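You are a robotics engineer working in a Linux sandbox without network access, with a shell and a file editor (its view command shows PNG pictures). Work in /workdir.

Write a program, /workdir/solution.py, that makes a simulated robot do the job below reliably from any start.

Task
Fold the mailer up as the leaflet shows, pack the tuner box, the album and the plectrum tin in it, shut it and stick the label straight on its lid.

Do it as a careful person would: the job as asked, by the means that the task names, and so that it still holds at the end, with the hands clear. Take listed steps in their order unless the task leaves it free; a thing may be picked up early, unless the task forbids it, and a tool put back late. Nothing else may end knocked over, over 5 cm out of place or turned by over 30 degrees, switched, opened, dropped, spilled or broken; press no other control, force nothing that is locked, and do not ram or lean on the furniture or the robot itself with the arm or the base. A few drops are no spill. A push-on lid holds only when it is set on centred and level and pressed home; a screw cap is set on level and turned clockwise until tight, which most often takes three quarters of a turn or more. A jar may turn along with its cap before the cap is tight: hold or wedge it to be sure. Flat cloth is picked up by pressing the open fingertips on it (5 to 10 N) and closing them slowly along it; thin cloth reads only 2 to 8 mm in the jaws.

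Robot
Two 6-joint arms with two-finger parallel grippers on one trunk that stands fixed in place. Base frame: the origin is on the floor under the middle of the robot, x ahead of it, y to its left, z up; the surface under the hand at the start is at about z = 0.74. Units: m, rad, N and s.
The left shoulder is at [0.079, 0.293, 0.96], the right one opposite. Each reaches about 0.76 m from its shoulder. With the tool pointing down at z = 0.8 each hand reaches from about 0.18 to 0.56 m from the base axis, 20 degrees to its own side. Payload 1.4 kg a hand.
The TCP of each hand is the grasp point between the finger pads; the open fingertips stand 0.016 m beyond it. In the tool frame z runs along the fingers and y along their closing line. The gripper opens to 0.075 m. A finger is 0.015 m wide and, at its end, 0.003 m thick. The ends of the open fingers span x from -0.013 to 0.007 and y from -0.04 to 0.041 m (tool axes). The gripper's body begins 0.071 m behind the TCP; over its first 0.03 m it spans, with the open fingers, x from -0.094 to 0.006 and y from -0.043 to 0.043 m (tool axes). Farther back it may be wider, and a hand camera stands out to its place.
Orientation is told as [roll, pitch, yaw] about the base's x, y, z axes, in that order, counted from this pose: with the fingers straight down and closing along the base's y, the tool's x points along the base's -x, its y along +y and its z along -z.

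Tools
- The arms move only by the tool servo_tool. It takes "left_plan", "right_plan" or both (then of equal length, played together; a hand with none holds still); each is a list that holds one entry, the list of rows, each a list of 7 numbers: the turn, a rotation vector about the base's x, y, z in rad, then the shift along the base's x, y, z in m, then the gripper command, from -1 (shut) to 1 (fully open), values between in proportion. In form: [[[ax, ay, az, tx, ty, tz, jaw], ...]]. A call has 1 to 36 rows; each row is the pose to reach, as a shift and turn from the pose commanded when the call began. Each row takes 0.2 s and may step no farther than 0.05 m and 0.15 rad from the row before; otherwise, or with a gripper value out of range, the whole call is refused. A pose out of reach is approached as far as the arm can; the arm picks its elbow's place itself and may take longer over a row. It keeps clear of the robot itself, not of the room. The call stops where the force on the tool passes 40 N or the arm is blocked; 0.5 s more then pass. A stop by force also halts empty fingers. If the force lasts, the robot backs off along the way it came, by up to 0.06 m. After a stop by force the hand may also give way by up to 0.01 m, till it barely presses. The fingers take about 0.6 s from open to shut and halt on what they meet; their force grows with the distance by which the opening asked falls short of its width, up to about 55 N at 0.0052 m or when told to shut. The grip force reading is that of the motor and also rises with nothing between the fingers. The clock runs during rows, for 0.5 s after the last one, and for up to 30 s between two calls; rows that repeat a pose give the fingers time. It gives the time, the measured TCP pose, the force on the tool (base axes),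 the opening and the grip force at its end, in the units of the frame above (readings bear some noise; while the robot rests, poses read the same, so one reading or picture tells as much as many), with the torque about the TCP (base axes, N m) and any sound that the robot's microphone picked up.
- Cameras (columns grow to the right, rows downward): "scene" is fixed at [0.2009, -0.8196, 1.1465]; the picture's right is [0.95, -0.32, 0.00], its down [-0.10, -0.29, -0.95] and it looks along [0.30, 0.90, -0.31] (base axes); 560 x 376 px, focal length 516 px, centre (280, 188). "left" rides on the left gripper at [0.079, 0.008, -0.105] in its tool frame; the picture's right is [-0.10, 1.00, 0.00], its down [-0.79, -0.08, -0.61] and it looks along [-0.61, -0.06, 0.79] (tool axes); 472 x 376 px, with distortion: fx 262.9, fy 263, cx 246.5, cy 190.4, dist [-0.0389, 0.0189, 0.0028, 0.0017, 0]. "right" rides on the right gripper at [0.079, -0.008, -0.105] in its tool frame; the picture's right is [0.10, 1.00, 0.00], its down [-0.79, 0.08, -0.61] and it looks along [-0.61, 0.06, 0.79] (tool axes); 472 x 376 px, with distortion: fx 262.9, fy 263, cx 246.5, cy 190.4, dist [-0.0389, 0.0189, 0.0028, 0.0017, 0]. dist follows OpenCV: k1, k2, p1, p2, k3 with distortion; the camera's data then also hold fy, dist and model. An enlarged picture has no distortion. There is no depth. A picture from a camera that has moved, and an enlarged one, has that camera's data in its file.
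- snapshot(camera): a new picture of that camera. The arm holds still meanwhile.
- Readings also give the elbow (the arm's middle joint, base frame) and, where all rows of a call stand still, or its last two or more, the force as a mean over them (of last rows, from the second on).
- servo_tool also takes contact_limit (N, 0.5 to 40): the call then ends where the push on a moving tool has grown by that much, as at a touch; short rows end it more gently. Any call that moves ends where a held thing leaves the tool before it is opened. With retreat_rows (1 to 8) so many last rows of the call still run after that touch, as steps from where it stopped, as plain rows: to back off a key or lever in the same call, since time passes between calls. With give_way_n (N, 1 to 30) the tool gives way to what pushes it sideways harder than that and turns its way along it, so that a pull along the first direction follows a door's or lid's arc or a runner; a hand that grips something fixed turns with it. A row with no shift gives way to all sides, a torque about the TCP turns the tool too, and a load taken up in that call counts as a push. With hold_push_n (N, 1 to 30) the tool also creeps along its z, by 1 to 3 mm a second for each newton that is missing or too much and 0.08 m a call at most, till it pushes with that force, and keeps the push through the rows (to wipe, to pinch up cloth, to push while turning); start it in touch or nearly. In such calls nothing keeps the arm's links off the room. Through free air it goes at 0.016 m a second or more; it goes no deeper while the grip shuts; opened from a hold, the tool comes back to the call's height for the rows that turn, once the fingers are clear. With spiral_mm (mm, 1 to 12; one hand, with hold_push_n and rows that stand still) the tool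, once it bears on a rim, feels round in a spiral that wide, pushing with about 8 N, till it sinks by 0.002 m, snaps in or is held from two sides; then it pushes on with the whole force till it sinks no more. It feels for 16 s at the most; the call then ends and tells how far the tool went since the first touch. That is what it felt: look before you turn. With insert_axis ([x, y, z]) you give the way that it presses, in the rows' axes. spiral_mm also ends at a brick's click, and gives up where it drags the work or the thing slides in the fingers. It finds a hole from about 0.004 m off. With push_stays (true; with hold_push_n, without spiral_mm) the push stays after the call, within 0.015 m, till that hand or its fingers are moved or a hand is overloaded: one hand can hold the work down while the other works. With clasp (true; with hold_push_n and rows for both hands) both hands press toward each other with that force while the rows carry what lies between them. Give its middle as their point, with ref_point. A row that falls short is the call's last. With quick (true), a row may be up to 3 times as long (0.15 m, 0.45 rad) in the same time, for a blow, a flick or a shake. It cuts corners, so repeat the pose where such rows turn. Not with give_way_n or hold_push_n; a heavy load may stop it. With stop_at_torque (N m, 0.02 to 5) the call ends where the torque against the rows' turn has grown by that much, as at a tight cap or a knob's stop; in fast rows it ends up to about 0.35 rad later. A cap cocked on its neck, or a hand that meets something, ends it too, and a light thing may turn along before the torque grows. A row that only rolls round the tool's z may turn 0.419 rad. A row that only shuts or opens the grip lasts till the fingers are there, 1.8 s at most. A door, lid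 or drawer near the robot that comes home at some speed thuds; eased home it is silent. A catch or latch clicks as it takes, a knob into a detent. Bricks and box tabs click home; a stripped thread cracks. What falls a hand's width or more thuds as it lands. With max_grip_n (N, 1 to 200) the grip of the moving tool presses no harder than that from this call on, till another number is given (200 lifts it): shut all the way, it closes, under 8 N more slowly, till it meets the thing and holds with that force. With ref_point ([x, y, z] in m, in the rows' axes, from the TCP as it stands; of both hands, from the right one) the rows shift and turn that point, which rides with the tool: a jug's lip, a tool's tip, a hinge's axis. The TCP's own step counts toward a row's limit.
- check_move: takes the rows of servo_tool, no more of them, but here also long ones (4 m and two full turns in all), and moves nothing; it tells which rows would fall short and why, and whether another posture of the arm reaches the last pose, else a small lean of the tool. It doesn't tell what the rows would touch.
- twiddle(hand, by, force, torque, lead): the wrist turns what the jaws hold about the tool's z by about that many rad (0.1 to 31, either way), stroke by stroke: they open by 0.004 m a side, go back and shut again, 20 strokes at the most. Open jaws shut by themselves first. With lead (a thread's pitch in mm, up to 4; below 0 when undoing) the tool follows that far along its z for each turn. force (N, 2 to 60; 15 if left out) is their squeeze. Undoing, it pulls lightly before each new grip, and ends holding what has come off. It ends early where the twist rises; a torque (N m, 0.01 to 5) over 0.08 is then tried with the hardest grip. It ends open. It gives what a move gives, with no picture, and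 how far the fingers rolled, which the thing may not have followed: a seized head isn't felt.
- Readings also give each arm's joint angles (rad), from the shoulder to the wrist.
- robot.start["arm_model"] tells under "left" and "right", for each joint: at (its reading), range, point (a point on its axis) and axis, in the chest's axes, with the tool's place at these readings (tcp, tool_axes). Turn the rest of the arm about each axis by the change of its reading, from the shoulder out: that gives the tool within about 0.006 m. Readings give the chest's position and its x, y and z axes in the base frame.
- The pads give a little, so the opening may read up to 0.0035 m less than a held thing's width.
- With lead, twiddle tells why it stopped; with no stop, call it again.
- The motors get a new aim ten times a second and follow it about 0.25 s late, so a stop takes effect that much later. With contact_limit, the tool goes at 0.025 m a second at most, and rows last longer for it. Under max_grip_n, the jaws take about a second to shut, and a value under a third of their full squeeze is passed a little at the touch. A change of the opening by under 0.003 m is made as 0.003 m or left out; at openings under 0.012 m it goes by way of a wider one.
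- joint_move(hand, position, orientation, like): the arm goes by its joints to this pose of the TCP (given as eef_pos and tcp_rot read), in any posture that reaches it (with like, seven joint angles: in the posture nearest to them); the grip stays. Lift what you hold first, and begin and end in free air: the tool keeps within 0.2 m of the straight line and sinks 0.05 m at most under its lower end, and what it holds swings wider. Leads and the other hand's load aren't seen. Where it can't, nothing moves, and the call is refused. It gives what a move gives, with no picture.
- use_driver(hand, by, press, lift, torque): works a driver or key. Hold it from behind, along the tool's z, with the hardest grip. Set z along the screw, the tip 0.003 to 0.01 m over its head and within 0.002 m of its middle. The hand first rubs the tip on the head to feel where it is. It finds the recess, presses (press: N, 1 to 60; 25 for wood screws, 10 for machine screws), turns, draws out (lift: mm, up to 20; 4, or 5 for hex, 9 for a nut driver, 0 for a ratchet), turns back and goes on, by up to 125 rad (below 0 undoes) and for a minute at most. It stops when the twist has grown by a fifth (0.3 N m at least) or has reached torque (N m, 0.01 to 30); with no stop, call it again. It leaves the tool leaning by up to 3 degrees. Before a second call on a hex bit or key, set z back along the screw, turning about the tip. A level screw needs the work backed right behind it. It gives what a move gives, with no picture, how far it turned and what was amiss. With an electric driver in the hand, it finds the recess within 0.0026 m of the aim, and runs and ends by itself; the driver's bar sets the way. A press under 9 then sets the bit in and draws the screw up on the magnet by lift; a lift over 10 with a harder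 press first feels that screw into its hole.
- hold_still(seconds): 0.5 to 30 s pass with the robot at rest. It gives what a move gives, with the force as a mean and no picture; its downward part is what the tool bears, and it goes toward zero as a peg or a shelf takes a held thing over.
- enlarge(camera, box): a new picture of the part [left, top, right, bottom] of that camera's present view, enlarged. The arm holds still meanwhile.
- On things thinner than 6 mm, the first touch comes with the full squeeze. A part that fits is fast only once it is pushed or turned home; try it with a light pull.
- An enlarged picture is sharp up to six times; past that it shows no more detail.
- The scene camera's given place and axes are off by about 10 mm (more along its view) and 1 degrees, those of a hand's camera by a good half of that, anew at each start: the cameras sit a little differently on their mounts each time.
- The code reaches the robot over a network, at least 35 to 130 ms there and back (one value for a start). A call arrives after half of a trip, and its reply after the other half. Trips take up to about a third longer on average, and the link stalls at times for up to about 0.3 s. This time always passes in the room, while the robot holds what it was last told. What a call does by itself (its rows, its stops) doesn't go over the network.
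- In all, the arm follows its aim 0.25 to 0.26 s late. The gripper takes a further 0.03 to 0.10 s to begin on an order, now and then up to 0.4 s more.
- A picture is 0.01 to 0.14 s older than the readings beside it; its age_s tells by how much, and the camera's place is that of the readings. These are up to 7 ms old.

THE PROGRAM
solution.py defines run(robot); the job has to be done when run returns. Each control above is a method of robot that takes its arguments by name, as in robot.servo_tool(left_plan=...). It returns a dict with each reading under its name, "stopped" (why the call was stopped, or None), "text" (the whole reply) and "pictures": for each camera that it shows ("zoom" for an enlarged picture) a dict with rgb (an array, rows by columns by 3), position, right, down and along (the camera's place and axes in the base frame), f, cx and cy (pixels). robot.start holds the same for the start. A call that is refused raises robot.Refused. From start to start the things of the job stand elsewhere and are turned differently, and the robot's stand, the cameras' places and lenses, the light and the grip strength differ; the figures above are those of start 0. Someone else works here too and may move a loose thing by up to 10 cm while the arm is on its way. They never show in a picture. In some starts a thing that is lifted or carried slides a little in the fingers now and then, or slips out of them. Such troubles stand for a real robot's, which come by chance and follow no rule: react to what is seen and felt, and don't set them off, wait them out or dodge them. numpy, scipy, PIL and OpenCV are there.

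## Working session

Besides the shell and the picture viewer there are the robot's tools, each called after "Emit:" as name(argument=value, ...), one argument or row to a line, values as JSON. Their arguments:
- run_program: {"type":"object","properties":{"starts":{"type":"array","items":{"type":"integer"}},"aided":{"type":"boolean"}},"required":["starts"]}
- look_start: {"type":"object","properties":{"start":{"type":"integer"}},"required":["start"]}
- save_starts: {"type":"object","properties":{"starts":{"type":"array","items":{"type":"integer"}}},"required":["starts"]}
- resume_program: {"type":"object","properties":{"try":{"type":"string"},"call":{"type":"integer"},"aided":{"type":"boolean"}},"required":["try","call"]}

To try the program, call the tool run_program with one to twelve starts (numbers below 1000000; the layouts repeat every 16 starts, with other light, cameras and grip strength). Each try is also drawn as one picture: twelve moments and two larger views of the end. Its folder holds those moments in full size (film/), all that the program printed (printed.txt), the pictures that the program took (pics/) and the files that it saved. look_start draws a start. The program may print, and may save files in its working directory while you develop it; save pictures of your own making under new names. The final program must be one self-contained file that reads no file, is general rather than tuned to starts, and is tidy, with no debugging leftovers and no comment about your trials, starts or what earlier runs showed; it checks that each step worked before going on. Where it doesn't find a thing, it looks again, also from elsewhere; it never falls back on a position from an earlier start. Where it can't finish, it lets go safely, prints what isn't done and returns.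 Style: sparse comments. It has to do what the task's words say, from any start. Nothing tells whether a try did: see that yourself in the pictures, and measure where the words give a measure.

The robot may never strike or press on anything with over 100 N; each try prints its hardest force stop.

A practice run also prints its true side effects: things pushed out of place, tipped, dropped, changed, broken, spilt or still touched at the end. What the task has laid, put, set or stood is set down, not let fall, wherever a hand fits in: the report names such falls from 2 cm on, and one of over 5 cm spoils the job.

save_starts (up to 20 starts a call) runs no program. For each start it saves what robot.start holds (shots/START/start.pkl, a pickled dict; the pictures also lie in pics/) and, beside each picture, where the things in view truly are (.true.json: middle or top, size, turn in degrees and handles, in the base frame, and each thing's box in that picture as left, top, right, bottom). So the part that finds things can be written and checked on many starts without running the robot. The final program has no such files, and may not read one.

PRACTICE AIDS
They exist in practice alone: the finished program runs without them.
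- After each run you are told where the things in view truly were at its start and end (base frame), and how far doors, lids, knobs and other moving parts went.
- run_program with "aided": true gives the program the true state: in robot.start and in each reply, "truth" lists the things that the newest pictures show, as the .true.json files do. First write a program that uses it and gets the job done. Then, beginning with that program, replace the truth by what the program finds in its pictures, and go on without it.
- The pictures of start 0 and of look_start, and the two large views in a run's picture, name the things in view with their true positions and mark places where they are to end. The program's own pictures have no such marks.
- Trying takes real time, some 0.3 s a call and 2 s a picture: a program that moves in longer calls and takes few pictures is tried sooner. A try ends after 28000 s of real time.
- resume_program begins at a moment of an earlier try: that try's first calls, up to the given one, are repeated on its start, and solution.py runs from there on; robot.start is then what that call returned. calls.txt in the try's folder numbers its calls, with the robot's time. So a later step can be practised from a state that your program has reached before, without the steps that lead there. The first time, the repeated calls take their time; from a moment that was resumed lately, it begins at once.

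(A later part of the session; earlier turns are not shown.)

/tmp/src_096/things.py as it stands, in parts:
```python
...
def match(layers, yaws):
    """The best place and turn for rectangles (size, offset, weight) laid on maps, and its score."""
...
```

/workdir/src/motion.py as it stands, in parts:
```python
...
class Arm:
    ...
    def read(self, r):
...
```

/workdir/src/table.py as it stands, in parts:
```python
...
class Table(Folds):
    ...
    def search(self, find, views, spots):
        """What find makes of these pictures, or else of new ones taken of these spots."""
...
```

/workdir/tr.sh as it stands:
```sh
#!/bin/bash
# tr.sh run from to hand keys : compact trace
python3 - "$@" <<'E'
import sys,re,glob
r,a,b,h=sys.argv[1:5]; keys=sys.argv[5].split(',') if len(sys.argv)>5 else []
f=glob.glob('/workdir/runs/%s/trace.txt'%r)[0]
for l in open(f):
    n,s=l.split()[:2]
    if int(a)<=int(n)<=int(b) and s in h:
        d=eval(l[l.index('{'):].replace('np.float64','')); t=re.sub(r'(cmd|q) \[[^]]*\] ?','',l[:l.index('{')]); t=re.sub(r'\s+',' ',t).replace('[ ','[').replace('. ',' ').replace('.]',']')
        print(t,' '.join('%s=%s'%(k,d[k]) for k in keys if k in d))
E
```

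```bash
cd /workdir; cat > /tmp/pt2.py <<'E'
import sys,re,glob
out=[]
for d in sorted(sum([glob.glob('/workdir/runs/%s_start*'%r) for r in sys.argv[1:]],[])):
    try: L=list(open(d+'/trace.txt'))
    except: continue
    R=[]
    for l in L:
        g=lambda k:[float(x) for x in re.search(k+r' \[([^]]*)\]',l).group(1).split()]
        R.append(dict(n=int(l.split()[0]),h=l.split()[1],goal=g('goal'),at=g('at'),push=g('push'),F=g('F'),t=eval(l[l.index('{'):].replace('np.float64',''))))
    for i,r in enumerate(R):
        if r['push'][2]<=-24.9 and abs(abs(r['at'][1])-102)<15 and r['at'][2]>40 and abs(r['push'][0])<1:
            h=r['h'];k=1 if h=='l' else -1
            j=i
            while j>0 and not(R[j]['h']==h and abs(R[j]['goal'][2]-78)<0.2): j-=1
            wall=k*R[j]['goal'][1]
            b=[x for x in R[j:i] if x['h']==h and abs(x['goal'][2]-62)<0.3]
            if not b: continue
            b=b[-1]; a=R[i+1]; c=R[i+2]
            out.append((k*b['at'][1]-wall,'%s %s %d wall %.1f land %+.1f press %+.1f z %.1f %.1f %.1f top %s -> %s lift Fz %.0f'%(d[-12:],h,r['n'],wall,k*b['at'][1]-wall,k*r['at'][1]-wall,b['at'][2],r['at'][2],a['at'][2],b['t'].get('top_'+h),c['t'].get('top_'+h),c['F'][2])))
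for _,s in sorted(out): print(s)
E
python3 /tmp/pt2.py 095 096 097; grep -n "def settle" -A22 src/motion.py
```

```text
/097_start80 l 452 wall 106.1 land -6.0 press -6.1 z 63.2 61.9 63.1 top 92.3 -> 93.4 lift Fz -1
/097_start80 r 510 wall 103.7 land -4.7 press -4.9 z 64.0 61.6 61.3 top 87.5 -> 93.6 lift Fz -2
/097_start87 l 455 wall 103.7 land -4.4 press -1.5 z 64.0 63.5 63.1 top 91.3 -> 93.8 lift Fz -1
/097_start65 r 424 wall 102.2 land -3.6 press -2.7 z 68.4 67.3 66.7 top 80.8 -> 93.1 lift Fz -0
/097_start70 l 385 wall 102.2 land -3.6 press -1.8 z 63.4 61.7 61.6 top 93.7 -> 94.2 lift Fz -12
/096_start86 r 456 wall 105.8 land -2.5 press -2.2 z 66.9 65.6 65.7 top 83.5 -> 93.2 lift Fz -1
/097_start80 l 443 wall 106.1 land -2.3 press -2.5 z 66.2 64.3 65.1 top 80.4 -> 92.3 lift Fz -2
/097_start70 l 377 wall 102.2 land -1.7 press -0.4 z 67.1 65.2 65.3 top 80.5 -> 93.7 lift Fz -2
/095_start65 l 360 wall 98.8 land -1.3 press -4.0 z 65.9 65.8 64.5 top 80.6 -> 93.7 lift Fz -2
/095_start67 l 391 wall 104.3 land -1.2 press -4.2 z 64.7 62.1 63.6 top 80.1 -> 93.9 lift Fz -1
/096_start89 r 461 wall 105.7 land -1.2 press -1.8 z 67.9 67.8 66.6 top 79.5 -> 93.3 lift Fz -1
/095_start69 r 446 wall 101.4 land -1.1 press -3.6 z 66.1 64.3 64.4 top 80.2 -> 93.7 lift Fz -1
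097_start107 r 520 wall 103.8 land -1.0 press -0.6 z 67.0 67.2 65.6 top 79.9 -> 93.6 lift Fz -2
/097_start95 r 525 wall 102.1 land -0.9 press -2.9 z 67.4 67.8 66.3 top 79.7 -> 93.9 lift Fz -1
/096_start84 l 417 wall 102.4 land -0.8 press -2.6 z 64.1 62.3 62.7 top 81.0 -> 93.7 lift Fz -1
/095_start59 l 471 wall 94.4 land -0.7 press +0.4 z 65.8 63.8 63.8 top 80.7 -> 93.6 lift Fz -2
/096_start92 l 472 wall 103.1 land -0.5 press -1.5 z 65.8 64.4 65.0 top 82.5 -> 93.4 lift Fz -1
/097_start65 l 367 wall 103.8 land -0.5 press -2.4 z 65.7 65.8 64.6 top 80.6 -> 93.0 lift Fz -1
/097_start87 r 502 wall 105.0 land -0.5 press -3.2 z 66.7 67.0 65.9 top 79.4 -> 92.1 lift Fz -1
/095_start65 r 417 wall 97.7 land -0.4 press +0.5 z 69.0 67.9 67.0 top 80.1 -> 93.0 lift Fz -2
/097_start80 r 501 wall 103.7 land -0.4 press -0.8 z 64.6 64.6 64.0 top 80.1 -> 87.5 lift Fz -1
/095_start67 r 436 wall 95.1 land -0.3 press -1.4 z 65.5 63.6 64.7 top 84.3 -> 93.5 lift Fz -2
/096_start91 l 459 wall 104.6 land -0.3 press +0.7 z 66.7 65.3 65.4 top 80.8 -> 93.7 lift Fz -1
/096_start86 l 407 wall 102.1 land -0.1 press +0.6 z 67.4 65.8 66.0 top 80.5 -> 93.7 lift Fz -1
097_start109 r 595 wall 102.0 land -0.1 press -0.3 z 65.7 64.2 65.4 top 84.3 -> 92.6 lift Fz -2
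/095_start66 r 398 wall 98.7 land +0.0 press +0.6 z 65.8 65.0 63.4 top 80.6 -> 93.2 lift Fz -2
/095_start77 l 435 wall 101.1 land +0.0 press -0.8 z 65.0 62.4 63.4 top 80.6 -> 93.8 lift Fz -1
/096_start95 r 449 wall 102.3 land +0.0 press -2.0 z 67.1 67.5 66.3 top 79.9 -> 92.2 lift Fz -0
/096_start84 r 462 wall 97.3 land +0.1 press -4.9 z 66.0 65.7 65.7 top 82.3 -> 93.7 lift Fz -2
/096_start80 l 449 wall 105.0 land +0.2 press -0.5 z 66.7 64.8 65.4 top 79.6 -> 93.4 lift Fz -1
/096_start89 l 417 wall 101.9 land +0.3 press +1.2 z 65.6 63.6 64.3 top 79.6 -> 92.9 lift Fz -0
/096_start95 l 406 wall 104.0 land +0.3 press +0.5 z 67.6 67.8 66.0 top 79.8 -> 93.7 lift Fz -2
/097_start87 l 446 wall 103.7 land +0.6 press +3.2 z 66.6 65.7 65.7 top 80.6 -> 91.2 lift Fz -1
/097_start95 l 471 wall 103.9 land +0.6 press +0.7 z 67.2 66.0 65.9 top 80.2 -> 93.7 lift Fz -1
/095_start79 r 439 wall 99.3 land +0.7 press -2.4 z 67.9 68.7 66.9 top 80.0 -> 93.6 lift Fz -0
/096_start70 l 373 wall 101.9 land +0.8 press +0.9 z 66.8 65.5 65.7 top 84.3 -> 93.2 lift Fz -1
/095_start69 l 406 wall 101.1 land +0.9 press +2.8 z 66.2 64.8 64.8 top 80.0 -> 93.0 lift Fz -1
/096_start79 l 426 wall 103.3 land +0.9 press +1.2 z 64.3 63.4 63.6 top 80.1 -> 88.6 lift Fz -0
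/095_start68 r 563 wall 93.1 land +1.0 press -2.6 z 65.8 65.1 65.2 top 81.7 -> 93.5 lift Fz -1
/096_start87 r 504 wall 100.0 land +1.1 press -3.0 z 66.1 66.9 65.4 top 79.8 -> 90.9 lift Fz -2
/096_start79 r 470 wall 104.3 land +1.1 press +0.2 z 67.6 67.8 67.5 top 79.5 -> 87.4 lift Fz -1
/096_start71 l 409 wall 103.5 land +1.2 press +2.9 z 66.2 65.1 64.8 top 82.2 -> 93.8 lift Fz -2
/095_start79 l 400 wall 91.7 land +1.3 press +1.8 z 64.8 63.0 63.0 top 81.1 -> 93.7 lift Fz -1
/096_start70 r 417 wall 104.2 land +1.3 press +1.7 z 67.6 67.5 66.6 top 79.4 -> 88.8 lift Fz -0
/095_start78 r 398 wall 99.8 land +1.5 press -0.3 z 68.0 67.6 67.0 top 79.8 -> 93.8 lift Fz -1
/096_start91 r 500 wall 105.9 land +1.5 press +2.2 z 66.3 67.4 64.8 top 80.2 -> 93.7 lift Fz -2
/095_start71 l 401 wall 96.7 land +1.6 press +3.2 z 66.4 65.1 64.8 top 79.7 -> 93.1 lift Fz -1
/096_start90 r 406 wall 102.4 land +1.6 press -0.3 z 66.1 66.9 64.8 top 81.0 -> 93.4 lift Fz -1
/095_start66 l 358 wall 99.4 land +1.7 press +0.1 z 66.2 66.9 64.9 top 80.5 -> 93.7 lift Fz -1
/095_start56 l 385 wall 94.6 land +1.7 press +4.0 z 65.5 64.6 63.4 top 81.3 -> 93.8 lift Fz -1
/095_start78 l 360 wall 96.7 land +1.7 press +4.5 z 65.5 63.8 63.8 top 79.9 -> 93.6 lift Fz -2
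/095_start56 r 445 wall 95.6 land +2.0 press +2.5 z 65.0 65.2 64.1 top 86.2 -> 93.6 lift Fz -2
/095_start70 l 371 wall 95.9 land +2.1 press +1.7 z 67.0 67.5 65.5 top 81.2 -> 93.8 lift Fz -1
/095_start77 r 476 wall 100.8 land +2.3 press +0.7 z 67.7 68.1 66.7 top 79.5 -> 93.6 lift Fz -1
/095_start59 r 512 wall 96.5 land +2.9 press +3.3 z 66.9 67.1 65.3 top 80.2 -> 93.8 lift Fz -0
/096_start92 r 521 wall 98.5 land +3.1 press +3.4 z 64.7 65.4 64.5 top 85.0 -> 88.8 lift Fz -2
/096_start80 r 494 wall 101.0 land +3.3 press +1.4 z 63.4 63.8 63.6 top 79.6 -> 79.6 lift Fz -1
/096_start90 l 357 wall 104.9 land +3.3 press +1.8 z 63.6 63.1 64.0 top 80.3 -> 80.3 lift Fz -2
097_start109 l 524 wall 103.2 land +3.3 press +2.3 z 66.0 64.5 65.4 top 81.2 -> 87.1 lift Fz -2
/096_start87 l 419 wall 101.3 land +3.8 press +6.1 z 65.3 64.8 64.7 top 81.4 -> 81.4 lift Fz -2
097_start107 l 440 wall 100.8 land +3.8 press +5.8 z 64.3 63.7 63.9 top 79.2 -> 79.2 lift Fz -1
227:    def settle(self, *arms, tol=0.0012, tries=3):
228-        for _ in range(tries):
229-            off = [a for a in arms if gap(a.at, a.goal)[0] > tol]
230-            if not off:
231-                break
232-            self.play({a.name: [(a.correction(), a.opening)] for a in off})
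233-
234-    def resync(self, arm):
235-        """In free air: if the hand is far from where it was sent, gives the motors an absolute command."""
236-        distance, angle = gap(arm.at, arm.goal)
237-        if distance < 0.017 and angle < 0.08:
238-            return False
239-        arm.rebase()
240-        try:
241-            self.reply = self.robot.joint_move(hand=arm.name, position=self.reply[arm.name + "_eef_pos"], orientation=self.reply[arm.name + "_tcp_rot"],
242-                                               like=self.reply[arm.name + "_joint angles"])
243-        except self.robot.Refused:
244-            return True
245-        arm.read(self.reply)
246-        return True
```

```bash
cd /workdir; cut -c1-260 runs/097_start109/log.txt | sed -n '/== 14/,$p' | head -30; cat /tmp/cl.py
```

```text
== 14 fold the tuck flap | call 723 t 1412 | (0.389 0.002 -6) tuner [ -2 -38  12] -89/0 album [  0 -40  29] -88/0 plect [-2 49 11] -86/0
  look 734 3 share 0.71 moved [0. 2.] -0.6 err [1.4 1.7] -0.4 lid 2/1.6(0.8) tuck 84/82.6(0.8) top_r 88/92.3(0.9) inner_r 92/87.0(0.0)
== 15 crease the tuck flap | call 734 t 1449 | (0.391 0.000 -6) tuner [ -2 -37  12] -89/0 album [  0 -40  29] -88/0 plect [-2 50 11] -87/0
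  look 745 3 share 0.57 moved [9. 4.] 0.4 err [-0.4  3.5] -0.3 top_r 88/92.2(0.8) inner_r 92/87.2(0.0)
  look 749 3 share 0.55 moved [0. 2.] -0.3 err [-1.9  4.6] 0.0 top_r 88/92.2(0.8) inner_r 92/87.2(0.0)
  look 755 3 share 0.72 moved [ 3. -4.] -0.6 err [2.1 1. ] -0.6 front 89/None(0.8) top_r 88/92.1(0.9) inner_r 92/87.2(0.0)
    sight 759 r 0.54 [-1.3  0.2  0.8]
    sight 766 l 0.85 [ 7.8  0.5 -1.2]
  look 778 3 share 0.71 moved [ 1. -2.] 0.4 err [ 1.  -0.3] -0.0 lid -2/-1.4(0.7) wing_l 94/92.9(0.6)
== 16 fold the left wing | call 778 t 1552 | (0.383 0.000 -6) tuner [ -2 -39  12] -90/0 album [ -1 -42  29] -89/0 plect [-1 49 11] -86/0
  look 803 3 share 0.69 moved [2. 3.] -0.1 err [3.1 1.6] -1.1 lid -2/-1.3(0.6) wing_r 95/94.7(0.7)
== 17 fold the right wing | call 803 t 1629 | (0.381 0.001 -3) tuner [ -3 -38  12] 89/0 album [ -2 -42  29] -90/0 plect [-1 50 11] -87/0
    plan cage_plan l 1 [ 3 13  3  1  0  0  0  0  0  0  0  0  0  0]
  look 808 3 share 0.59 moved [-1. -4.] -0.8 err [ 2.1 -2.2] -1.9 
  look 845 3 share 0.54 moved [-7.  6.] -1.0 err [-0.1  1. ] -0.3 lid 46/44.9(0.9) tuck 84/82.3(0.7)
  FAILED: the lid isn't shut
  look 848 3 share 0.53 moved [-0. -0.] 0.1 err [-0.3  1. ] -0.2 lid 46/44.9(0.9) tuck 84/82.3(0.8)
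  look 885 3 share 0.57 moved [ 4. -3.] -0.9 err [-0.5 -0.2] -0.2 lid 54/52.3(0.5) tuck 67/66.2(0.8)
  FAILED: the lid isn't shut
  look 888 3 share 0.56 moved [0. 0.] -0.0 err [-0.4  0.1] -0.3 lid 54/52.3(0.5) tuck 67/66.2(0.8)
    sight 892 r 0.5 [1.7 0.4 0.5]
  look 924 3 share 0.57 moved [-1. -4.] -0.5 err [-0.3 -0.2] -0.7 lid 55/53.2(0.5) tuck 67/66.2(0.8)
  FAILED: the lid isn't shut
  look 927 3 share 0.57 moved [0. 1.] 0.0 err [-0.2  0.7] -0.7 lid 55/53.2(0.5) tuck 67/66.2(0.8)
    sight 931 r 0.68 [ -0.6 -11.3   2.2]
    sight 943 l 0.81 [-1.5  6.6 -1.4]
  look 960 3 share 0.58 moved [-3.  4.] -0.0 err [0.3 0.6] -0.1 lid 56/53.7(0.5) tuck 66/66.2(0.8)
  FAILED: the lid isn't shut
STOPPED at 17 shut the lid the lid isn't shut
import glob,re,numpy as np,sys
for f in sorted(glob.glob('/workdir/runs/%s_*/trace.txt'%sys.argv[1])):
    L=open(f).read().split('\n'); out=[]
    for i,l in enumerate(L):
        m=re.match(r'(\d+) ([lr]) goal \[([^]]*)\] at \[([^]]*)\] cmd \[[^]]*\] push \[([^]]*)\] F \[([^]]*)\] w ([\d.]+)',l)
        if not m: continue
        g,a,p,F=[np.array(m[k].split(),float) for k in (3,4,5,6)]
        if abs(p[2]+8)<0.1 and float(m[7])>0.065 and -60<g[0]<-30:
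            s=''
            for l2 in L[i-5:i+3]:
                d=eval(l2[l2.index('{'):].replace('np.float64','')); s+=' %.0f/%.0f'%(d.get('lid',-1),d.get('tuck',-1))
            print(f.split('/')[-2],m[1],m[2],'err',(a-g).round(0),'Fz',F[2],'boxu',d.get('box',[0])[0],s)
```

```bash
cd /workdir; ./tr.sh 097_start109 804 842 lr lid,tuck,back,front,wing_l,wing_r,box | cut -c1-220; sed -i 's/abs(p\[2\]+8)<0.1/abs(p[2]+8.5)<0.6/; s/L\[i-5:i+3\]/L[i-8:i+3]/' /tmp/cl.py; for r in 090 095 096 097; do python3 /tmp/cl.py $r; done
```

```text
804 l goal [92.1 10 33.5] at [91.7 9.6 33.5] push [0 0 0] F [-3.8 1.1 0.4] w 0.0  lid=-1.3 back=89.3 wing_l=92.8 wing_r=94.7 box=[-2.9, -1.9, 1.1, 0.0]
809 l goal [82 10.7 9.5] at [81.5 12.4 8.7] push [0 0 0] F [-4.3 0.7 1.1] w 0.0  lid=-1.3 back=89.3 front=88.9 wing_l=92.8 box=[-2.3, 2.0, 1.9, 0.0]
810 l goal [82 10.7 9.5] at [84 11 10.4] push [0 0 0] F [-4.8 1.3 1.8] w 0.0  lid=-1.3 back=89.3 front=88.9 wing_l=92.8 box=[-2.3, 2.0, 1.9, 0.0]
811 l goal [82 10.7 9.5] at [82.6 11.4 7.7] push [0 0 0] F [-5.1 1.6 1 ] w 0.0  lid=-1.3 back=89.3 front=88.9 wing_l=92.8 box=[-2.3, 2.0, 1.9, 0.0]
812 l goal [82 10.7 9.5] at [75.5 13.2 0.8] push [0 0 0] F [3 0.3 -1.3] w 0.0  lid=-1.3 back=89.3 front=88.9 wing_l=92.8 box=[-2.3, 2.0, 1.9, 0.0]
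813 l goal [82 10.7 -3.5] at [82.6 9.7 -1.5] push [0 0 0] F [-3.3 -0.1 1.5] w 0.0  lid=-1.3 back=89.3 front=88.9 wing_l=92.8 box=[-2.3, 2.0, 1.9, 0.0]
814 l goal [82.6 9.7 -1.5] at [83.1 8.7 -0.3] push [-1.5 -0 -2 ] F [3.2 1 2.5] w 0.0  lid=-1.3 back=89.3 front=88.9 wing_l=92.8 box=[-2.3, 2.0, 1.9, 0.0]
815 l goal [71.9 9.6 -1.5] at [78.9 10.1 -0.2] push [-1.5 -0 -2 ] F [4.2 0.8 1.1] w 0.0  lid=-1.3 back=89.3 front=88.9 wing_l=92.8 box=[-2.3, 2.0, 1.9, 0.0]
816 l goal [65.2 9.5 -1.5] at [74.2 10.6 0.1] push [-1.5 -0 -2 ] F [6.3 -0.4 1.8] w 0.0  lid=-1.3 back=89.3 front=88.9 wing_l=92.8 box=[-2.3, 2.0, 1.9, 0.0]
817 l goal [63.3 9.5 -1.5] at [72.7 10.8 0.1] push [-1.5 -0 -2 ] F [6.6 0.6 2.4] w 0.0  lid=-1.1 back=89.4 front=88.9 wing_l=92.8 box=[-2.3, 2.0, 1.9, 0.0]
818 l goal [63.3 9.5 -1.5] at [74 10.6 2.2] push [-2.5 -0 -10 ] F [6.8 0.5 9.6] w 0.0  lid=-0.9 back=89.5 front=89.0 wing_l=92.8 box=[-2.3, 2.0, 1.9, 0.0]
819 r goal [70.8 4.8 228.6] at [78.1 4.3 217.7] push [0 0 0] F [-3.2 -2.4 -1.6] w 0.036  lid=-0.9 tuck=82.0 back=89.5 front=89.1 wing_l=92.8 wing_r=94.7 box=[-2.3, 2.0, 1.9, 0.0]
820 r goal [70.8 4.8 228.6] at [79.5 11.1 225.6] push [0 0 0] F [-1.7 -1.8 -0.9] w 0.036  lid=-0.9 tuck=82.0 back=89.5 front=89.1 wing_l=92.8 wing_r=94.7 box=[-2.3, 2.0, 1.9, 0.0]
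821 r goal [70.8 4.8 228.6] at [77.9 10.7 232.1] push [0 0 0] F [-2.8 -2.5 -2.3] w 0.036  lid=-0.9 tuck=82.0 back=89.5 front=89.1 wing_l=92.8 wing_r=94.7 box=[-2.3, 2.0, 1.9, 0.0]
823 r goal [70 0.1 199.6] at [77.6 -0 196.3] push [0 0 0] F [1.4 -0.9 5.6] w 0.036  lid=-1.1 tuck=97.1 back=89.6 front=89.2 wing_l=92.8 wing_r=94.7 box=[-3.0, 3.3, 0.3, 0.0]
824 r goal [62.8 0.1 197.6] at [70.8 -0.2 195.7] push [0 0 -3] F [2.6 0.5 4.9] w 0.036  lid=2.1 tuck=101.5 back=89.6 front=89.2 wing_l=92.8 wing_r=94.7 box=[-3.0, 3.3, 0.3, 0.0]
825 r goal [36 0.1 189 ] at [42.7 -0.3 189.2] push [0 0 -4.5] F [2.1 0.2 7.1] w 0.033  lid=12.0 tuck=105.5 back=91.2 front=89.3 wing_l=92.8 wing_r=94.7 box=[-3.0, 3.3, 0.3, 0.0]
826 r goal [9.5 0.1 176 ] at [12.6 -1 169.2] push [0 0 -3.5] F [1 1.7 3.7] w 0.033  lid=18.8 tuck=111.2 back=91.2 front=89.4 wing_l=92.8 wing_r=94.6 box=[-3.0, 3.3, 0.3, 0.0]
827 r goal [-16.7 0.1 154.2] at [-5.5 -0.8 153.6] push [0 0 -3] F [1.6 1.1 4.8] w 0.0327  lid=29.8 tuck=115.1 back=91.2 wing_l=92.8 wing_r=94.6 box=[-3.0, 3.3, 0.3, 0.0]
828 r goal [-23.9 0.1 129.7] at [-16.3 -0.7 127.5] push [0.5 -0 -3 ] F [0.4 1.6 4 ] w 0.0432  lid=41.2 tuck=120.3 back=91.2 front=89.4 wing_l=92.8 wing_r=94.6 box=[-3.0, 3.3, 0.3, 0.0]
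829 r goal [-24.2 0.1 110.2] at [-16.9 -0.8 107.6] push [1 -0 -3] F [-0.7 1.6 3.6] w 0.0469  lid=49.8 tuck=127.4 back=91.2 front=89.4 wing_l=92.8 wing_r=94.6 box=[-3.1, 4.3, 0.3, 0.0]
830 r goal [-25.7 0.1 96.7] at [-12.4 0.4 94.8] push [1.5 -0 -3 ] F [-1.3 -0.6 5.8] w 0.0512  lid=54.0 tuck=132.3 back=91.2 front=89.4 wing_l=92.8 wing_r=94.6 box=[-1.1, 4.4, 0.3, 0.0]
831 r goal [-30.7 0.1 88.5] at [-14.4 1.2 88.9] push [1.5 -0 -3 ] F [-2.7 -1.4 5.6] w 0.0512  lid=59.5 tuck=132.3 back=91.2 front=89.4 wing_l=92.8 wing_r=94.6 box=[-1.1, 4.4, 0.3, 0.0]
832 r goal [-34.8 0.1 82.4] at [-15.3 1.2 87.9] push [1.5 -0 -3 ] F [-4.8 -3.6 9.7] w 0.0512  lid=62.6 tuck=132.5 back=90.6 front=89.4 wing_l=92.8 wing_r=94.6 box=[-1.1, 4.4, 0.3, 0.0]
833 r goal [-48.3 0.1 82.7] at [-22.5 2.7 83.4] push [0 0 -3] F [-1.1 -1.5 4.3] w 0.0726  lid=65.7 tuck=111.0 back=91.2 front=89.4 wing_l=92.8 wing_r=94.6 box=[-1.1, 4.4, 0.3, 0.0]
834 r goal [-51.9 0.1 78.1] at [-26.2 2.2 80.2] push [-0.5 0 -4 ] F [-2.1 -1.8 6.7] w 0.0729  lid=74.3 tuck=106.4 back=91.2 front=89.4 wing_l=92.8 wing_r=94.6 box=[-2.1, 5.3, 0.3, 0.0]
835 r goal [-52.3 0.1 69.8] at [-27.4 2.8 77.8] push [-0.5 0 -9 ] F [-5.9 -3.8 16 ] w 0.0742  lid=79.5 tuck=99.9 back=90.9 front=89.4 wing_l=92.8 wing_r=94.6 box=[-2.1, 5.3, 0.3, 0.0]
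836 r goal [-52.3 0.1 69.8] at [-28.3 1.6 77 ] push [0 0 0] F [-3.2 -4.5 10.7] w 0.0739  lid=79.2 tuck=99.5 back=90.8 front=89.4 wing_l=92.7 wing_r=94.6 box=[-2.1, 5.3, 0.3, 0.0]
837 r goal [-52.3 0.1 129.8] at [-37.8 -2.8 125.2] push [0 0 0] F [0.2 -1.2 0 ] w 0.0723  lid=47.4 tuck=84.0 back=90.9 front=89.4 wing_l=92.7 wing_r=94.5 box=[-7.1, 5.0, -0.7, 0.0]
838 r goal [-67.5 -222 380.5] at [-63.9 -222.8 376.2] push [0 0 0] F [0.1 0.5 -1.8] w 0.0723  lid=44.9 back=90.9 front=89.4 wing_l=92.7 box=[-7.1, 5.0, -0.7, 0.0]
839 l goal [62.7 8.9 -1.5] at [71.9 10 -1 ] push [0 0 0] F [1.7 0.8 -0.1] w 0.0  lid=44.9 back=90.9 front=89.4 wing_l=92.7 box=[-7.1, 5.0, -0.7, 0.0]
840 l goal [91.5 8.7 33.5] at [101.8 6 51.7] push [0 0 0] F [-0.6 0.8 0.1] w 0.0  lid=44.9 back=90.9 wing_l=92.7 wing_r=94.5 box=[-7.1, 5.0, -0.7, 0.0]
842 l goal [-95.6 230.7 380.4] at [-100.3 231.2 384 ] push [0 0 0] F [0.8 -0.5 2.5] w 0.0  lid=44.9 tuck=82.3 back=90.8 wing_l=92.7 wing_r=94.5 box=[-7.1, 5.0, -0.7, 0.0]
090_start48 665 l err [8. 0. 1.] Fz 8.4 boxu -1.5  33/98 45/102 52/113 58/118 67/120 72/118 74/101 84/95 91/89 91/89 91/89
090_start50 659 l err [7. 1. 0.] Fz 7.8 boxu -1.3  34/101 46/104 54/114 60/116 68/114 74/112 74/101 84/95 91/89 91/89 90/90
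090_start51 660 l err [9. 0. 6.] Fz 11.6 boxu -6.8  32/99 43/102 50/115 56/121 61/124 66/122 67/103 78/99 83/96 91/89 87/92
090_start52 1012 l err [12.  0. 11.] Fz 14.7 boxu -0.6  32/107 42/110 51/117 57/124 69/122 70/121 72/102 80/98 80/98 80/98 75/101
090_start53 737 l err [ 5.  2. -1.] Fz 7.6 boxu -3.2  33/95 45/98 52/107 58/114 68/113 74/110 73/101 84/95 91/89 91/89 90/89
090_start55 708 l err [9. 3. 0.] Fz 8.9 boxu 3.1  36/91 47/91 56/104 61/111 69/111 75/106 75/101 86/94 91/89 91/89 86/93
090_start56 663 l err [ 7.  2. -1.] Fz 8.5 boxu -2.7  33/102 45/103 53/113 58/117 69/116 73/113 73/101 85/94 91/89 91/89 91/89
090_start57 632 l err [10.  2. -1.] Fz 9.1 boxu -0.3  36/98 47/104 55/114 60/116 68/118 72/117 73/101 86/94 91/89 91/89 90/89
090_start58 594 l err [ 7.  2. -2.] Fz 7.5 boxu -0.4  32/98 44/101 52/112 57/116 69/112 74/108 74/101 84/95 91/89 91/89 91/89
090_start60 771 l err [ 6.  2. -2.] Fz 8.5 boxu -4.3  32/96 45/100 54/108 58/114 68/116 73/113 73/101 86/94 91/89 91/89 91/89
090_start61 657 l err [10.  3.  0.] Fz 10.0 boxu -1.2  34/104 44/110 52/115 56/120 66/123 69/122 69/102 81/97 91/89 91/89 90/89
095_start56 655 l err [ 7.  2. -1.] Fz 8.2 boxu -4.7  33/96 43/108 52/115 56/119 66/118 72/115 72/102 84/95 91/89 91/89 91/89
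095_start59 728 l err [9. 0. 1.] Fz 9.0 boxu -2.4  52/114 58/122 67/120 71/118 71/118 71/118 74/101 85/94 91/89 91/89 91/89
095_start65 630 l err [13. -3.  7.] Fz 13.4 boxu -4.3  33/107 44/110 52/118 57/122 61/129 62/134 64/116 77/110 82/106 82/105 78/99
095_start66 623 l err [ 9.  2. -0.] Fz 9.7 boxu -2.3  35/96 47/98 56/108 61/116 69/117 72/116 73/101 84/95 91/89 91/89 90/89
095_start67 663 l err [10. -0.  1.] Fz 7.9 boxu -3.6  34/104 45/110 49/121 54/126 61/128 65/127 70/105 84/95 91/89 91/89 90/89
095_start68 783 l err [7. 3. 0.] Fz 10.5 boxu 0.9  36/100 49/101 57/111 64/119 72/117 72/117 76/100 87/93 91/89 91/89 84/95
095_start69 661 l err [8. 1. 1.] Fz 9.0 boxu -4.0  52/113 57/119 66/122 66/122 66/122 70/121 71/102 86/94 91/89 91/89 90/90
095_start77 689 l err [12.  1.  8.] Fz 16.4 boxu -4.1  35/106 50/107 58/113 66/119 69/124 72/124 72/103 81/97 85/94 86/93 74/101
095_start78 601 l err [ 5.  3. -2.] Fz 8.9 boxu -2.7  34/95 46/98 54/108 59/113 70/109 75/104 75/100 85/94 91/89 91/89 88/92
095_start79 649 l err [ 8.  2. -2.] Fz 8.1 boxu -2.1  33/99 46/103 53/110 57/120 68/118 71/116 72/102 83/96 91/89 91/89 91/89
096_start70 628 l err [9. 4. 0.] Fz 13.4 boxu 0.7  35/110 46/108 54/118 59/120 73/117 76/116 77/100 87/92 91/89 91/89 76/100
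096_start79 685 l err [ 6.  2. -2.] Fz 7.3 boxu -4.2  33/96 46/99 54/113 59/117 68/117 73/115 74/100 83/96 91/89 91/89 91/89
096_start80 705 l err [11. -1. 10.] Fz 14.2 boxu -5.8  32/106 43/112 51/118 55/123 65/127 66/127 70/106 78/100 82/96 82/96 48/84
096_start80 743 l err [5. 4. 8.] Fz 15.3 boxu 1.2  47/84 50/84 59/84 74/90 75/90 82/80 80/79 85/70 86/59 86/58 53/71
096_start80 779 l err [5. 4. 8.] Fz 16.6 boxu 0.1  52/71 56/72 63/72 73/91 77/88 81/81 81/78 85/70 86/58 86/58 54/71
096_start80 817 l err [5. 5. 8.] Fz 16.5 boxu 0.4  53/71 53/71 58/71 64/72 80/80 82/78 80/78 85/68 86/58 86/57 54/71
096_start84 689 l err [ 4.  4. -1.] Fz 9.3 boxu -0.9  35/93 47/95 56/103 62/109 73/104 77/100 78/99 86/93 91/89 91/89 91/89
096_start86 668 l err [9. 1. 1.] Fz 9.1 boxu -0.3  34/104 46/102 55/111 60/116 71/114 74/112 75/100 86/94 91/89 91/89 87/92
096_start87 716 l err [ 8.  6. -1.] Fz 10.0 boxu -2.4  32/99 45/102 54/113 59/117 69/116 74/114 74/100 85/94 91/89 91/89 91/89
096_start89 675 l err [ 6.  5. -3.] Fz 9.5 boxu -5.3  35/103 45/105 52/116 57/119 67/120 71/119 72/102 78/99 91/89 91/89 85/94
096_start90 646 l err [ 5.  2. -3.] Fz 9.3 boxu -3.2  32/98 45/102 54/110 59/114 70/111 75/107 76/100 85/94 91/89 91/89 91/89
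096_start91 711 l err [7. 2. 0.] Fz 9.9 boxu -2.0  35/104 46/106 53/116 58/120 71/117 75/115 75/101 85/94 91/89 91/89 91/89
096_start92 733 l err [6. 2. 0.] Fz 10.6 boxu -5.4  34/99 45/105 53/114 58/119 70/118 74/117 76/100 80/98 91/91 91/91 87/92
097_start107 743 l err [ 6.  2. -1.] Fz 10.6 boxu -8.0  33/98 44/106 54/111 60/120 69/116 74/114 76/100 85/94 91/89 91/89 91/89
097_start109 835 r err [25.  3.  8.] Fz 16.0 boxu -7.1  30/115 41/120 50/127 54/132 60/132 63/132 66/111 74/106 80/100 79/100 47/84
097_start109 875 l err [9. 4. 6.] Fz 14.4 boxu 4.1  46/82 54/82 67/84 72/86 77/84 80/79 80/79 84/69 86/59 86/58 54/66
097_start109 914 l err [7. 4. 6.] Fz 14.1 boxu 0.3  52/66 53/69 63/70 73/90 77/86 81/81 80/80 84/71 86/60 86/59 53/66
097_start109 950 l err [8. 4. 7.] Fz 15.3 boxu -0.5  53/66 53/66 55/67 65/68 80/82 82/78 81/78 84/70 86/59 86/58 54/66
097_start65 661 l err [18. -6. 17.] Fz 17.5 boxu -23.6  32/108 42/116 50/121 54/125 59/129 56/134 61/113 67/112 68/112 67/112 44/82
097_start65 736 r err [10. -3.  3.] Fz 13.0 boxu -0.0  46/82 56/88 63/98 71/105 76/103 80/98 79/98 87/92 91/89 91/89 91/89
097_start80 722 l err [ 8.  2. -0.] Fz 10.9 boxu -7.4  35/99 47/101 53/115 59/118 66/121 70/120 71/102 84/95 91/89 91/89 91/89
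097_start87 718 l err [9. 3. 1.] Fz 11.7 boxu -8.8  33/103 44/108 52/115 56/123 63/127 67/126 71/102 84/95 91/89 91/89 91/89
097_start95 757 l err [15.  1.  1.] Fz 10.8 boxu -2.5  52/119 58/122 63/127 65/127 66/127 66/127 71/102 84/95 91/89 91/89 91/89
```

```bash
cd /workdir; cat > /tmp/cl2.py <<'E'
import glob,re,numpy as np,sys
for f in sorted(sum([glob.glob('/workdir/runs/%s_*/trace.txt'%r) for r in sys.argv[1:]],[])):
    L=open(f).read().split('\n'); R=[]
    for l in L:
        m=re.match(r'(\d+) ([lr]) goal \[([^]]*)\] at \[([^]]*)\] cmd \[[^]]*\] push \[([^]]*)\] F \[([^]]*)\] w ([\d.]+)',l)
        if m: R.append((int(m[1]),m[2],*[np.array(m[k].split(),float) for k in (3,4,5,6)],float(m[7]),eval(l[l.index('{'):].replace('np.float64',''))))
    for i,(n,h,g,a,p,F,w,d) in enumerate(R):
        if abs(p[2]+8.5)<0.6 and w>0.065 and -60<g[0]<-30:
            S=[r for r in R[max(i-30,0):i+1] if r[1]==h and r[0]>n-13][-13:]
            print(f.split('/')[-2][-11:].replace('_start',' '),h,'u',' '.join('%3.0f'%(r[3]-r[2])[0] for r in S),'| box',' '.join('%2.0f'%r[7].get('box',[0])[0] for r in (S[0],S[7],S[9],S[-1])),'| tuck',' '.join('%3.0f'%r[7].get('tuck',0) for r in S[:5:2]+S[7:9]),'| end',d.get('lid'))
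            break
E
python3 /tmp/cl2.py 090 095 096 097
```

```text
090 48 l u   0  -2  -1   8   3  -4  -2  -0   2   4   9   9   8 | box -4 -2 -2 -2 | tuck  80 102  98 118 120 | end 90.9
090 50 l u  -2  -4  -4   8   0  -5  -4  -3  -1   1   8   8   7 | box -4 -1 -1 -1 | tuck  78 105 101 116 114 | end 90.9
090 51 l u   1  -0  -1   7   3  -3  -3  -1   4   5  10   9   9 | box -5 -5 -5 -6 | tuck  79  98  99 121 124 | end 82.6
090 52 l u   0  -2  -1   6   3  -2  -2   1   1   5  10  11  12 | box -5 -3 -1 -1 | tuck  80 102 107 124 122 | end 79.7
090 53 l u  -1  -3  -1   7   2  -5  -6  -3  -1   0   5   5   5 | box -3 -2 -2 -3 | tuck  82  99  95 114 113 | end 90.9
090 55 l u  -0  -4  -1   9   2  -4  -5  -1   2   3   8   8   9 | box  3  4  4  3 | tuck  82 102  91 111 111 | end 90.9
090 56 l u   0  -3  -2   8   2  -5  -4  -2  -1   1   8   8   7 | box -4 -2 -2 -3 | tuck  83 104 102 117 116 | end 90.8
090 57 l u   1  -3  -2   9   0  -3  -3  -1   3   6  11  10  10 | box -1 -0  1 -0 | tuck  82 107  98 116 118 | end 90.9
090 58 l u   2  -2   0   8   4  -2  -3  -1  -1   1   8   8   7 | box -2 -0 -0 -0 | tuck  81  99  98 116 112 | end 90.8
090 60 l u  -1  -5  -3  -1   1  -6  -8  -4  -4  -1   7   5   6 | box -5 -4 -4 -4 | tuck  78  96  96 114 116 | end 90.9
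090 61 l u  -0  -4  -4   9   2  -2  -3  -0   2   5  11  10  10 | box -1 -1 -1 -1 | tuck  84 109 104 120 123 | end 90.9
095 56 l u   0  -4  -2   6   1  -1  -4  -1  -1   1   8   7   7 | box -4 -4 -4 -5 | tuck  81 100  96 119 118 | end 90.9
095 59 l u   0   9   3  -0  -3   4   4   6   6  11   9   9 | box -1 -0 -0 -2 | tuck 107 106 114 118 118 | end 90.9
095 65 l u   2  -0  -1   7   2  -3  -4  -2   7  13  17  14  13 | box -5 -5 -4 -5 | tuck  81 103 107 122 129 | end 82.4
095 66 l u  -1  -5  -2   7   1  -5  -7  -4  -1   2   9   9   9 | box -2 -2 -2 -2 | tuck  85 102  96 116 117 | end 90.9
095 67 l u   4  -2  -2   7   2  -3  -0   3   7   9  12  11  10 | box -5 -4 -4 -4 | tuck  81 107 104 126 128 | end 90.8
095 68 l u  -6  -8  -7   5  -3  -9  -9  -4  -2   4   7   7   7 | box -4 -1  2  1 | tuck  91 110 100 119 117 | end 90.9
095 69 l u  -2   7   2  -4  -4  -2   1   1   4  10   8   8 | box -4 -4 -4 -4 | tuck 105 102 113 122 121 | end 90.9
095 77 l u  -2  -7  -5   7   1  -7  -8  -3   4  12  12  12  12 | box -2 -0 -0 -2 | tuck  94 116 106 119 124 | end 85.3
095 78 l u  -1  -3  -3   5   0  -6  -7  -5  -5  -3   4   4   5 | box -4 -3 -3 -3 | tuck  80 100  95 113 109 | end 91.0
095 79 l u   0  -2  -2   7   2  -4  -5   0   1   3   9   9   8 | box -3 -2 -1 -2 | tuck  80  99  99 120 118 | end 90.9
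096 70 l u  -3  -8  -2   9   2  -4  -4  -2  -0   2   8   8   9 | box -0 -1  2  1 | tuck 109 115 110 120 117 | end 90.9
096 79 l u  -1  -2  -2   0   1  -7  -7  -4  -3  -0   8   7   6 | box -4 -4 -4 -4 | tuck  75  95  96 117 117 | end 90.9
096 80 l u  -1  -3  -4   8   2  -2  -3   0   3   8  11  12  11 | box -5 -5 -5 -5 | tuck  84 110 106 123 127 | end 81.9
096 84 l u  -1  -3  -3  -1  -3 -10  -9  -7  -7  -4   4   4   4 | box -5  0  0 -1 | tuck  73  94  93 109 104 | end 91.0
096 86 l u   1  -3  -0   5   3  -4  -5  -2  -0   2   9   8   9 | box -1 -0 -0 -0 | tuck  83 102 104 116 114 | end 90.9
096 87 l u  -2  -2  -2   7   4  -4  -4  -2  -2   2   9   8   8 | box -3 -2 -2 -2 | tuck  81 102  99 117 116 | end 90.9
096 89 l u  -2  -3   1   8   2  -3  -3  -1   2   4   9  10   6 | box -1 -2 -1 -5 | tuck 108 106 103 119 120 | end 90.9
096 90 l u  -0  -3  -1   1   2  -5  -7  -5  -5  -3   5   5   5 | box -4 -2 -2 -3 | tuck  81 101  98 114 111 | end 90.9
096 91 l u   0  -4  -2   8   2  -2  -2  -0  -1   1   8   8   7 | box -3 -2 -2 -2 | tuck  88 111 104 120 117 | end 90.9
096 92 l u  -1  -4  -3   3  -0  -5  -5  -3  -3   0   7   8   6 | box -4 -3 -3 -5 | tuck  83 103  99 119 118 | end 91.0
97 107 l u   0  -4   2   9   4  -0  -4   0   0   2   9   9   6 | box -2 -2 -2 -8 | tuck  80 102  98 120 116 | end 90.8
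97 109 r u   8   8   7   3  11   8   7  13  16  19  26  26  25 | box -3 -1 -1 -2 | tuck  97 106 115 132 132 | end 79.5
097 65 l u   2  -2  -2   8   4   0  -2   1   8  18  16  17  18 | box -4 -4 -5 -13 | tuck  79 105 108 125 129 | end 67.8
097 80 l u   0  -2  -0   8   2  -4  -3  -2   3   5  14  12   8 | box -2 -2 -2 -7 | tuck  81 102  99 118 121 | end 90.8
097 87 l u  -2  -4  -3   7   0  -4  -6   1   6  10  15  12   9 | box -4 -2 -2 -9 | tuck  91 105 103 123 127 | end 90.8
097 95 l u  -3   8   2  -2  -2   0   7  11  11  16  16  15 | box -2 -2 -2 -2 | tuck 114 108 119 127 127 | end 90.8
```

```bash
cd /workdir; cat src/motion.py
```

```text
SIDES = ("left", "right")
LAG = np.array([0.006, 0.028, 0.019, 0.025, 0.021, 0.020])  # rad a joint trails by friction
KP = np.array([80.0, 80.0, 80.0, 10.0, 10.0, 10.0])  # N m / rad
SAG = np.array([0, 0, 0.14, 0.33, 0.06, 0]) * D  # rad / N m
FLEX = np.array([0.12, 0.1, 0.08, 0.25, 0.4, 0]) * D  # rad / N m under a push
LASH = np.array([0.13, 0.1, 0.06, 0.1, 0.12, 0.25]) * D
TIP = 0.016
WRIST = np.array([-0.044, 0, -0.182])
MOTOR = 1.8  # how far the wrist's motor stands out, in lengths of its bracket
NO_PUSH = np.zeros(3)


def tool(z, x, p):
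    """Fingertip pose at p with the fingers along z and the camera's side toward x."""
    z = unit(z)
    x = unit(np.asarray(x, float) - z * np.dot(x, z))
    return pose(np.c_[x, np.cross(z, x), z], p)


def shift(T, d):
    return pose(T[:3, :3], T[:3, 3] + d)


def blend(A, B, t):
    w = logr(B[:3, :3] @ A[:3, :3].T)
    return pose(rv(w * t) @ A[:3, :3], A[:3, 3] + t * (B[:3, 3] - A[:3, 3]))


def gap(A, B):
    return np.linalg.norm(A[:3, 3] - B[:3, 3]), np.linalg.norm(logr(A[:3, :3] @ B[:3, :3].T))


TO_TIP = pose(np.eye(3), [0, 0, TIP])


class Arm:
    """One arm. Poses are those of the fingertips; at and goal are true ones, cmd is the motors' own."""

    def __init__(self, name, start):
        self.name = name
        self.side = 1 if name == "left" else -1
        self.chain = Chain(start["arm_model"][name], np.array(start["chest position"]))
        self.chain.T0 = self.chain.T0 @ TO_TIP
        self.zero = np.zeros(6)  # joint zero errors
        self.mount = np.zeros(6)  # camera mount error
        self.lead = np.zeros(6)  # how far each joint's friction is taken up, -1 to 1
        self.push = NO_PUSH
        self.lever = np.zeros(3)  # where on the hand the push acts
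        self.read(start)
        self.opening = self.width
        self.rebase()

    def bend(self, q, lead):
        """What sag and backlash add to the joint readings."""
        T, J, p = self.chain.fk(q, True)
        masses = [(1.0, (p[2] + p[3]) / 2, 3), (0.5, p[4], 4), (0.4, p[5], 5), (0.7, app(T, [-0.04, 0, -0.12]), 6)]
        load = [sum(m * 9.8 * np.cross(c - p[j], -Z) @ J[3:, j] for m, c, k in masses if k > j) for j in range(6)]
        return SAG * load - LASH * np.clip(lead, -1, 1) - FLEX * self.torques(T, J)

    def torques(self, T, J):
        return J.T @ np.r_[self.push, np.cross(T[:3, :3] @ self.lever, self.push)]

    def read(self, r):
        R = Rot.from_euler("xyz", r[self.name + "_tcp_rot"]).as_matrix() @ DOWN
        self.reported = pose(R, r[self.name + "_eef_pos"]) @ TO_TIP
        q = np.array(r[self.name + "_joint angles"])[self.chain.idx]
        self.q_motor = self.chain.ik(self.reported, q, 0)[0]
        self.q = self.q_motor + self.zero + self.bend(self.q_motor, self.lead)
        self.at = self.chain.fk(self.q)
        self.force = np.array(r[self.name + "_ft_force"])
        self.width = r[self.name + "_width"]

    def rebase(self, cmd=None):
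        self.cmd, self.goal, self.q_goal = self.reported if cmd is None else cmd, self.at, self.q
        self.lead, self.push = np.zeros(6), NO_PUSH

    def rest(self, keep_turn=True):
        """Takes the place where the tips have met something as the goal."""
        self.goal = pose((self.goal if keep_turn else self.at)[:3, :3], self.at[:3, 3])
        self.q_goal, self.lead = self.chain.ik(self.goal, self.q)[0], np.zeros(6)

    def command(self, T, push):
        """The command that brings the tips to T, allowing for friction and for the push wanted."""
        q, _ = self.chain.ik(T, self.q_goal)
        self.lead = np.clip(self.lead + (q - self.q_goal) / 0.003, -1, 1)
        self.goal, self.q_goal, self.push = T, q, push
        return self.aim()

    def aim(self):
        T, J, _ = self.chain.fk(self.q_goal, True)
        q = self.q_goal - self.zero - self.bend(self.q_goal, self.lead) + LAG * self.lead + self.torques(T, J) / KP
        return self.chain.fk(np.clip(q, self.chain.lo + 0.015, self.chain.hi - 0.015))

    def correction(self):
        e = np.clip(self.q_goal - self.q, -0.03, 0.03)
        ahead = self.lead * LAG
        new = np.where(e * ahead > 0, ahead + e, np.sign(e) * LAG * 0.8)
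        self.lead = np.where(np.abs(e) > [0.0012, 0.002, 0.002, 0.004, 0.004, 0.008], new, ahead) / LAG
        return self.aim()

    def solids(self, q=None, width=None):
        """Convex pieces that make up the hand, then those of the arm."""
        T, _, p = self.chain.fk(self.q if q is None else q, True)
        hand = [app(T, s) for s in hand_solids(self.width if width is None else width)]
        motor = app(T, WRIST) + MOTOR * (p[4] - app(T, WRIST))
        links = [(p[0] - 0.03 * Z, p[1], 0.05), (p[1], p[2], 0.045), (p[2], p[3], 0.045), (p[3], motor, 0.042), (motor, p[5], 0.04)]
        return hand, [np.vstack([a + r * BALL, b + r * BALL]) for a, b, r in links]


def slab(x0, x1, y0, y1, z):
    return [(x, y, z) for x in (x0, x1) for y in (y0, y1)]


BALL = np.array([unit(np.subtract(p, 1)) for p in np.ndindex(3, 3, 3) if p != (1, 1, 1)])
FINGER = [(0, -0.006, 0.003), (-0.027, -0.031, 0.008), (-0.051, -0.052, 0.018), (-0.067, -0.094, 0.026), (-0.085, -0.094, 0.029)]


def hand_solids(width):
    out = []
    for s in (-1, 1):
        cuts = [slab(x, 0.006, s * width / 2, s * (width / 2 + t), z) for z, x, t in FINGER]
        out += [a + b for a, b in zip(cuts, cuts[1:])]
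    half = max(0.046, width / 2 + 0.03)
    out.append(slab(-0.098, 0.006, -half, half, -0.085) + slab(-0.098, 0.006, -0.046, 0.046, -0.11))
    out.append(slab(-0.095, -0.014, -0.03, 0.03, -0.11) + slab(-0.075, -0.014, -0.03, 0.03, -0.17))
    out.append(slab(-0.02, 0.11, -0.02, 0.02, -0.115) + slab(-0.02, 0.11, -0.02, 0.02, -0.15))
    return [np.array(s) for s in out]


class Way:
    """A waypoint: pose, jaw opening and push on the surroundings; None keeps the last."""

    def __init__(self, T=None, opening=None, push=None, speed=0.03):
        self.T, self.opening, self.push, self.speed = T, opening, push, speed


class Body:
    """Both arms, moved by waypoints."""

    def __init__(self, robot):
        self.robot = robot
        self.arms = {h: Arm(h, robot.start) for h in SIDES}
        self.left, self.right = self.arms["left"], self.arms["right"]
        self.reply = robot.start
        self.clicks = 0

    def send(self, rows, again=2, **options):
        """Plays rows of commands; after a stop by force it takes them up again that many times."""
        count = len(next(iter(rows.values())))
        for a in range(0, count, 36):
            plans, first = {}, {h: self.arms[h].cmd for h in rows}
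            for h, part in rows.items():
                arm, part = self.arms[h], part[a:a + 36]
                C = arm.cmd @ inv(TO_TIP)
                plans[h + "_plan"] = [[
                    [*map(float, logr(T[:3, :3] @ C[:3, :3].T)), *map(float, (T @ inv(TO_TIP) - C)[:3, 3]),
                     float(np.clip(w / 0.0375 - 1, -1, 1))] for T, w in part]]
                arm.cmd = part[-1][0]
            try:
                self.reply = self.robot.servo_tool(**plans, **options)
            except self.robot.Refused:
                for h in rows:
                    self.arms[h].rebase(first[h])
                raise
            self.clicks += self.reply["text"].count("click")
            for arm in self.arms.values():
                arm.read(self.reply)
            short = re.findall(r"(left|right) hand out of reach.*?\(row (\d+):.*?short by ([\d.]+) m", self.reply["text"])
            stop = re.search(r"row (\d+).*(left the tool|force on the tool)", self.reply["stopped"] or "")
            if stop and (again or "left" in stop[2]):
                still = {h: [(arm.cmd, arm.opening)] for h, arm in self.arms.items() if h not in rows}
                for arm in self.arms.values():
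                    arm.cmd = arm.reported
                if still:
                    self.play(still)
                done = a + min(int(stop[1]), count - a - 1)
                return self.play({h: part[done:] for h, part in rows.items()}, again=again - ("force" in stop[2]), **options)
            if self.reply["stopped"]:
                for arm in self.arms.values():
                    arm.rebase()
                return False
            if short:
                k = min(int(row) for _, row, _ in short)
                for h in rows:
                    A, B = (first[h], *[T for T, _ in rows[h][a:]])[k - 1:k + 1]
                    left = sum(float(d) for g, row, d in short if g == h and int(row) == k)
                    self.arms[h].rebase(blend(B, A, min(1.0, left / (gap(A, B)[0] + 1e-6))))
                return False
        return True

    def play(self, rows, **options):
        """Sends commands, with rows put in where a step would be too long."""
        last = {h: self.arms[h].cmd for h in rows}
        out = {h: [] for h in rows}
        for i in range(len(next(iter(rows.values())))):
            steps = [gap(last[h] @ inv(TO_TIP), rows[h][i][0] @ inv(TO_TIP)) for h in rows]
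            n = int(max(max(d / 0.047, a / 0.14) for d, a in steps)) + 1
            for h in rows:
                T, w = rows[h][i]
                out[h] += [(blend(last[h], T, (k + 1) / n), w) for k in range(n)]
                last[h] = T
        return self.send(out, **options)

    def move(self, ways, hold=0, **options):
        """ways maps arms to waypoints; the arms' n-th waypoints are reached together."""
        ways = {a: w if isinstance(w, list) else [w] for a, w in ways.items()}
        rows = {a.name: [] for a in ways}
        for i in range(max(map(len, ways.values()))):
            legs, n = {}, 1
            for a, ws in ways.items():
                w = ws[i] if i < len(ws) else Way()
                T = a.goal if w.T is None else w.T
                push = a.push if w.push is None else np.asarray(w.push, float)
                d, ang = gap(a.goal, T)
                n = max(n, int(np.ceil(max(d / w.speed, ang / 0.12, np.linalg.norm(push - a.push) / 3) - 1e-6)))
                legs[a] = (a.goal, T, a.push, push, a.opening)
                a.opening = a.opening if w.opening is None else w.opening
            for a, (A, B, f, g, was) in legs.items():
                for t in np.arange(1, n + 1) / n:
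                    rows[a.name].append((a.command(blend(A, B, t), f + t * (g - f)), was + t * (a.opening - was)))
        for h in rows:
            rows[h] += rows[h][-1:] * hold
        return self.play(rows, **options)

    def settle(self, *arms, tol=0.0012, tries=3):
        for _ in range(tries):
            off = [a for a in arms if gap(a.at, a.goal)[0] > tol]
            if not off:
                break
            self.play({a.name: [(a.correction(), a.opening)] for a in off})

    def resync(self, arm):
        """In free air: if the hand is far from where it was sent, gives the motors an absolute command."""
        distance, angle = gap(arm.at, arm.goal)
        if distance < 0.017 and angle < 0.08:
            return False
        arm.rebase()
        try:
            self.reply = self.robot.joint_move(hand=arm.name, position=self.reply[arm.name + "_eef_pos"], orientation=self.reply[arm.name + "_tcp_rot"],
                                               like=self.reply[arm.name + "_joint angles"])
        except self.robot.Refused:
            return True
        arm.read(self.reply)
        return True
```

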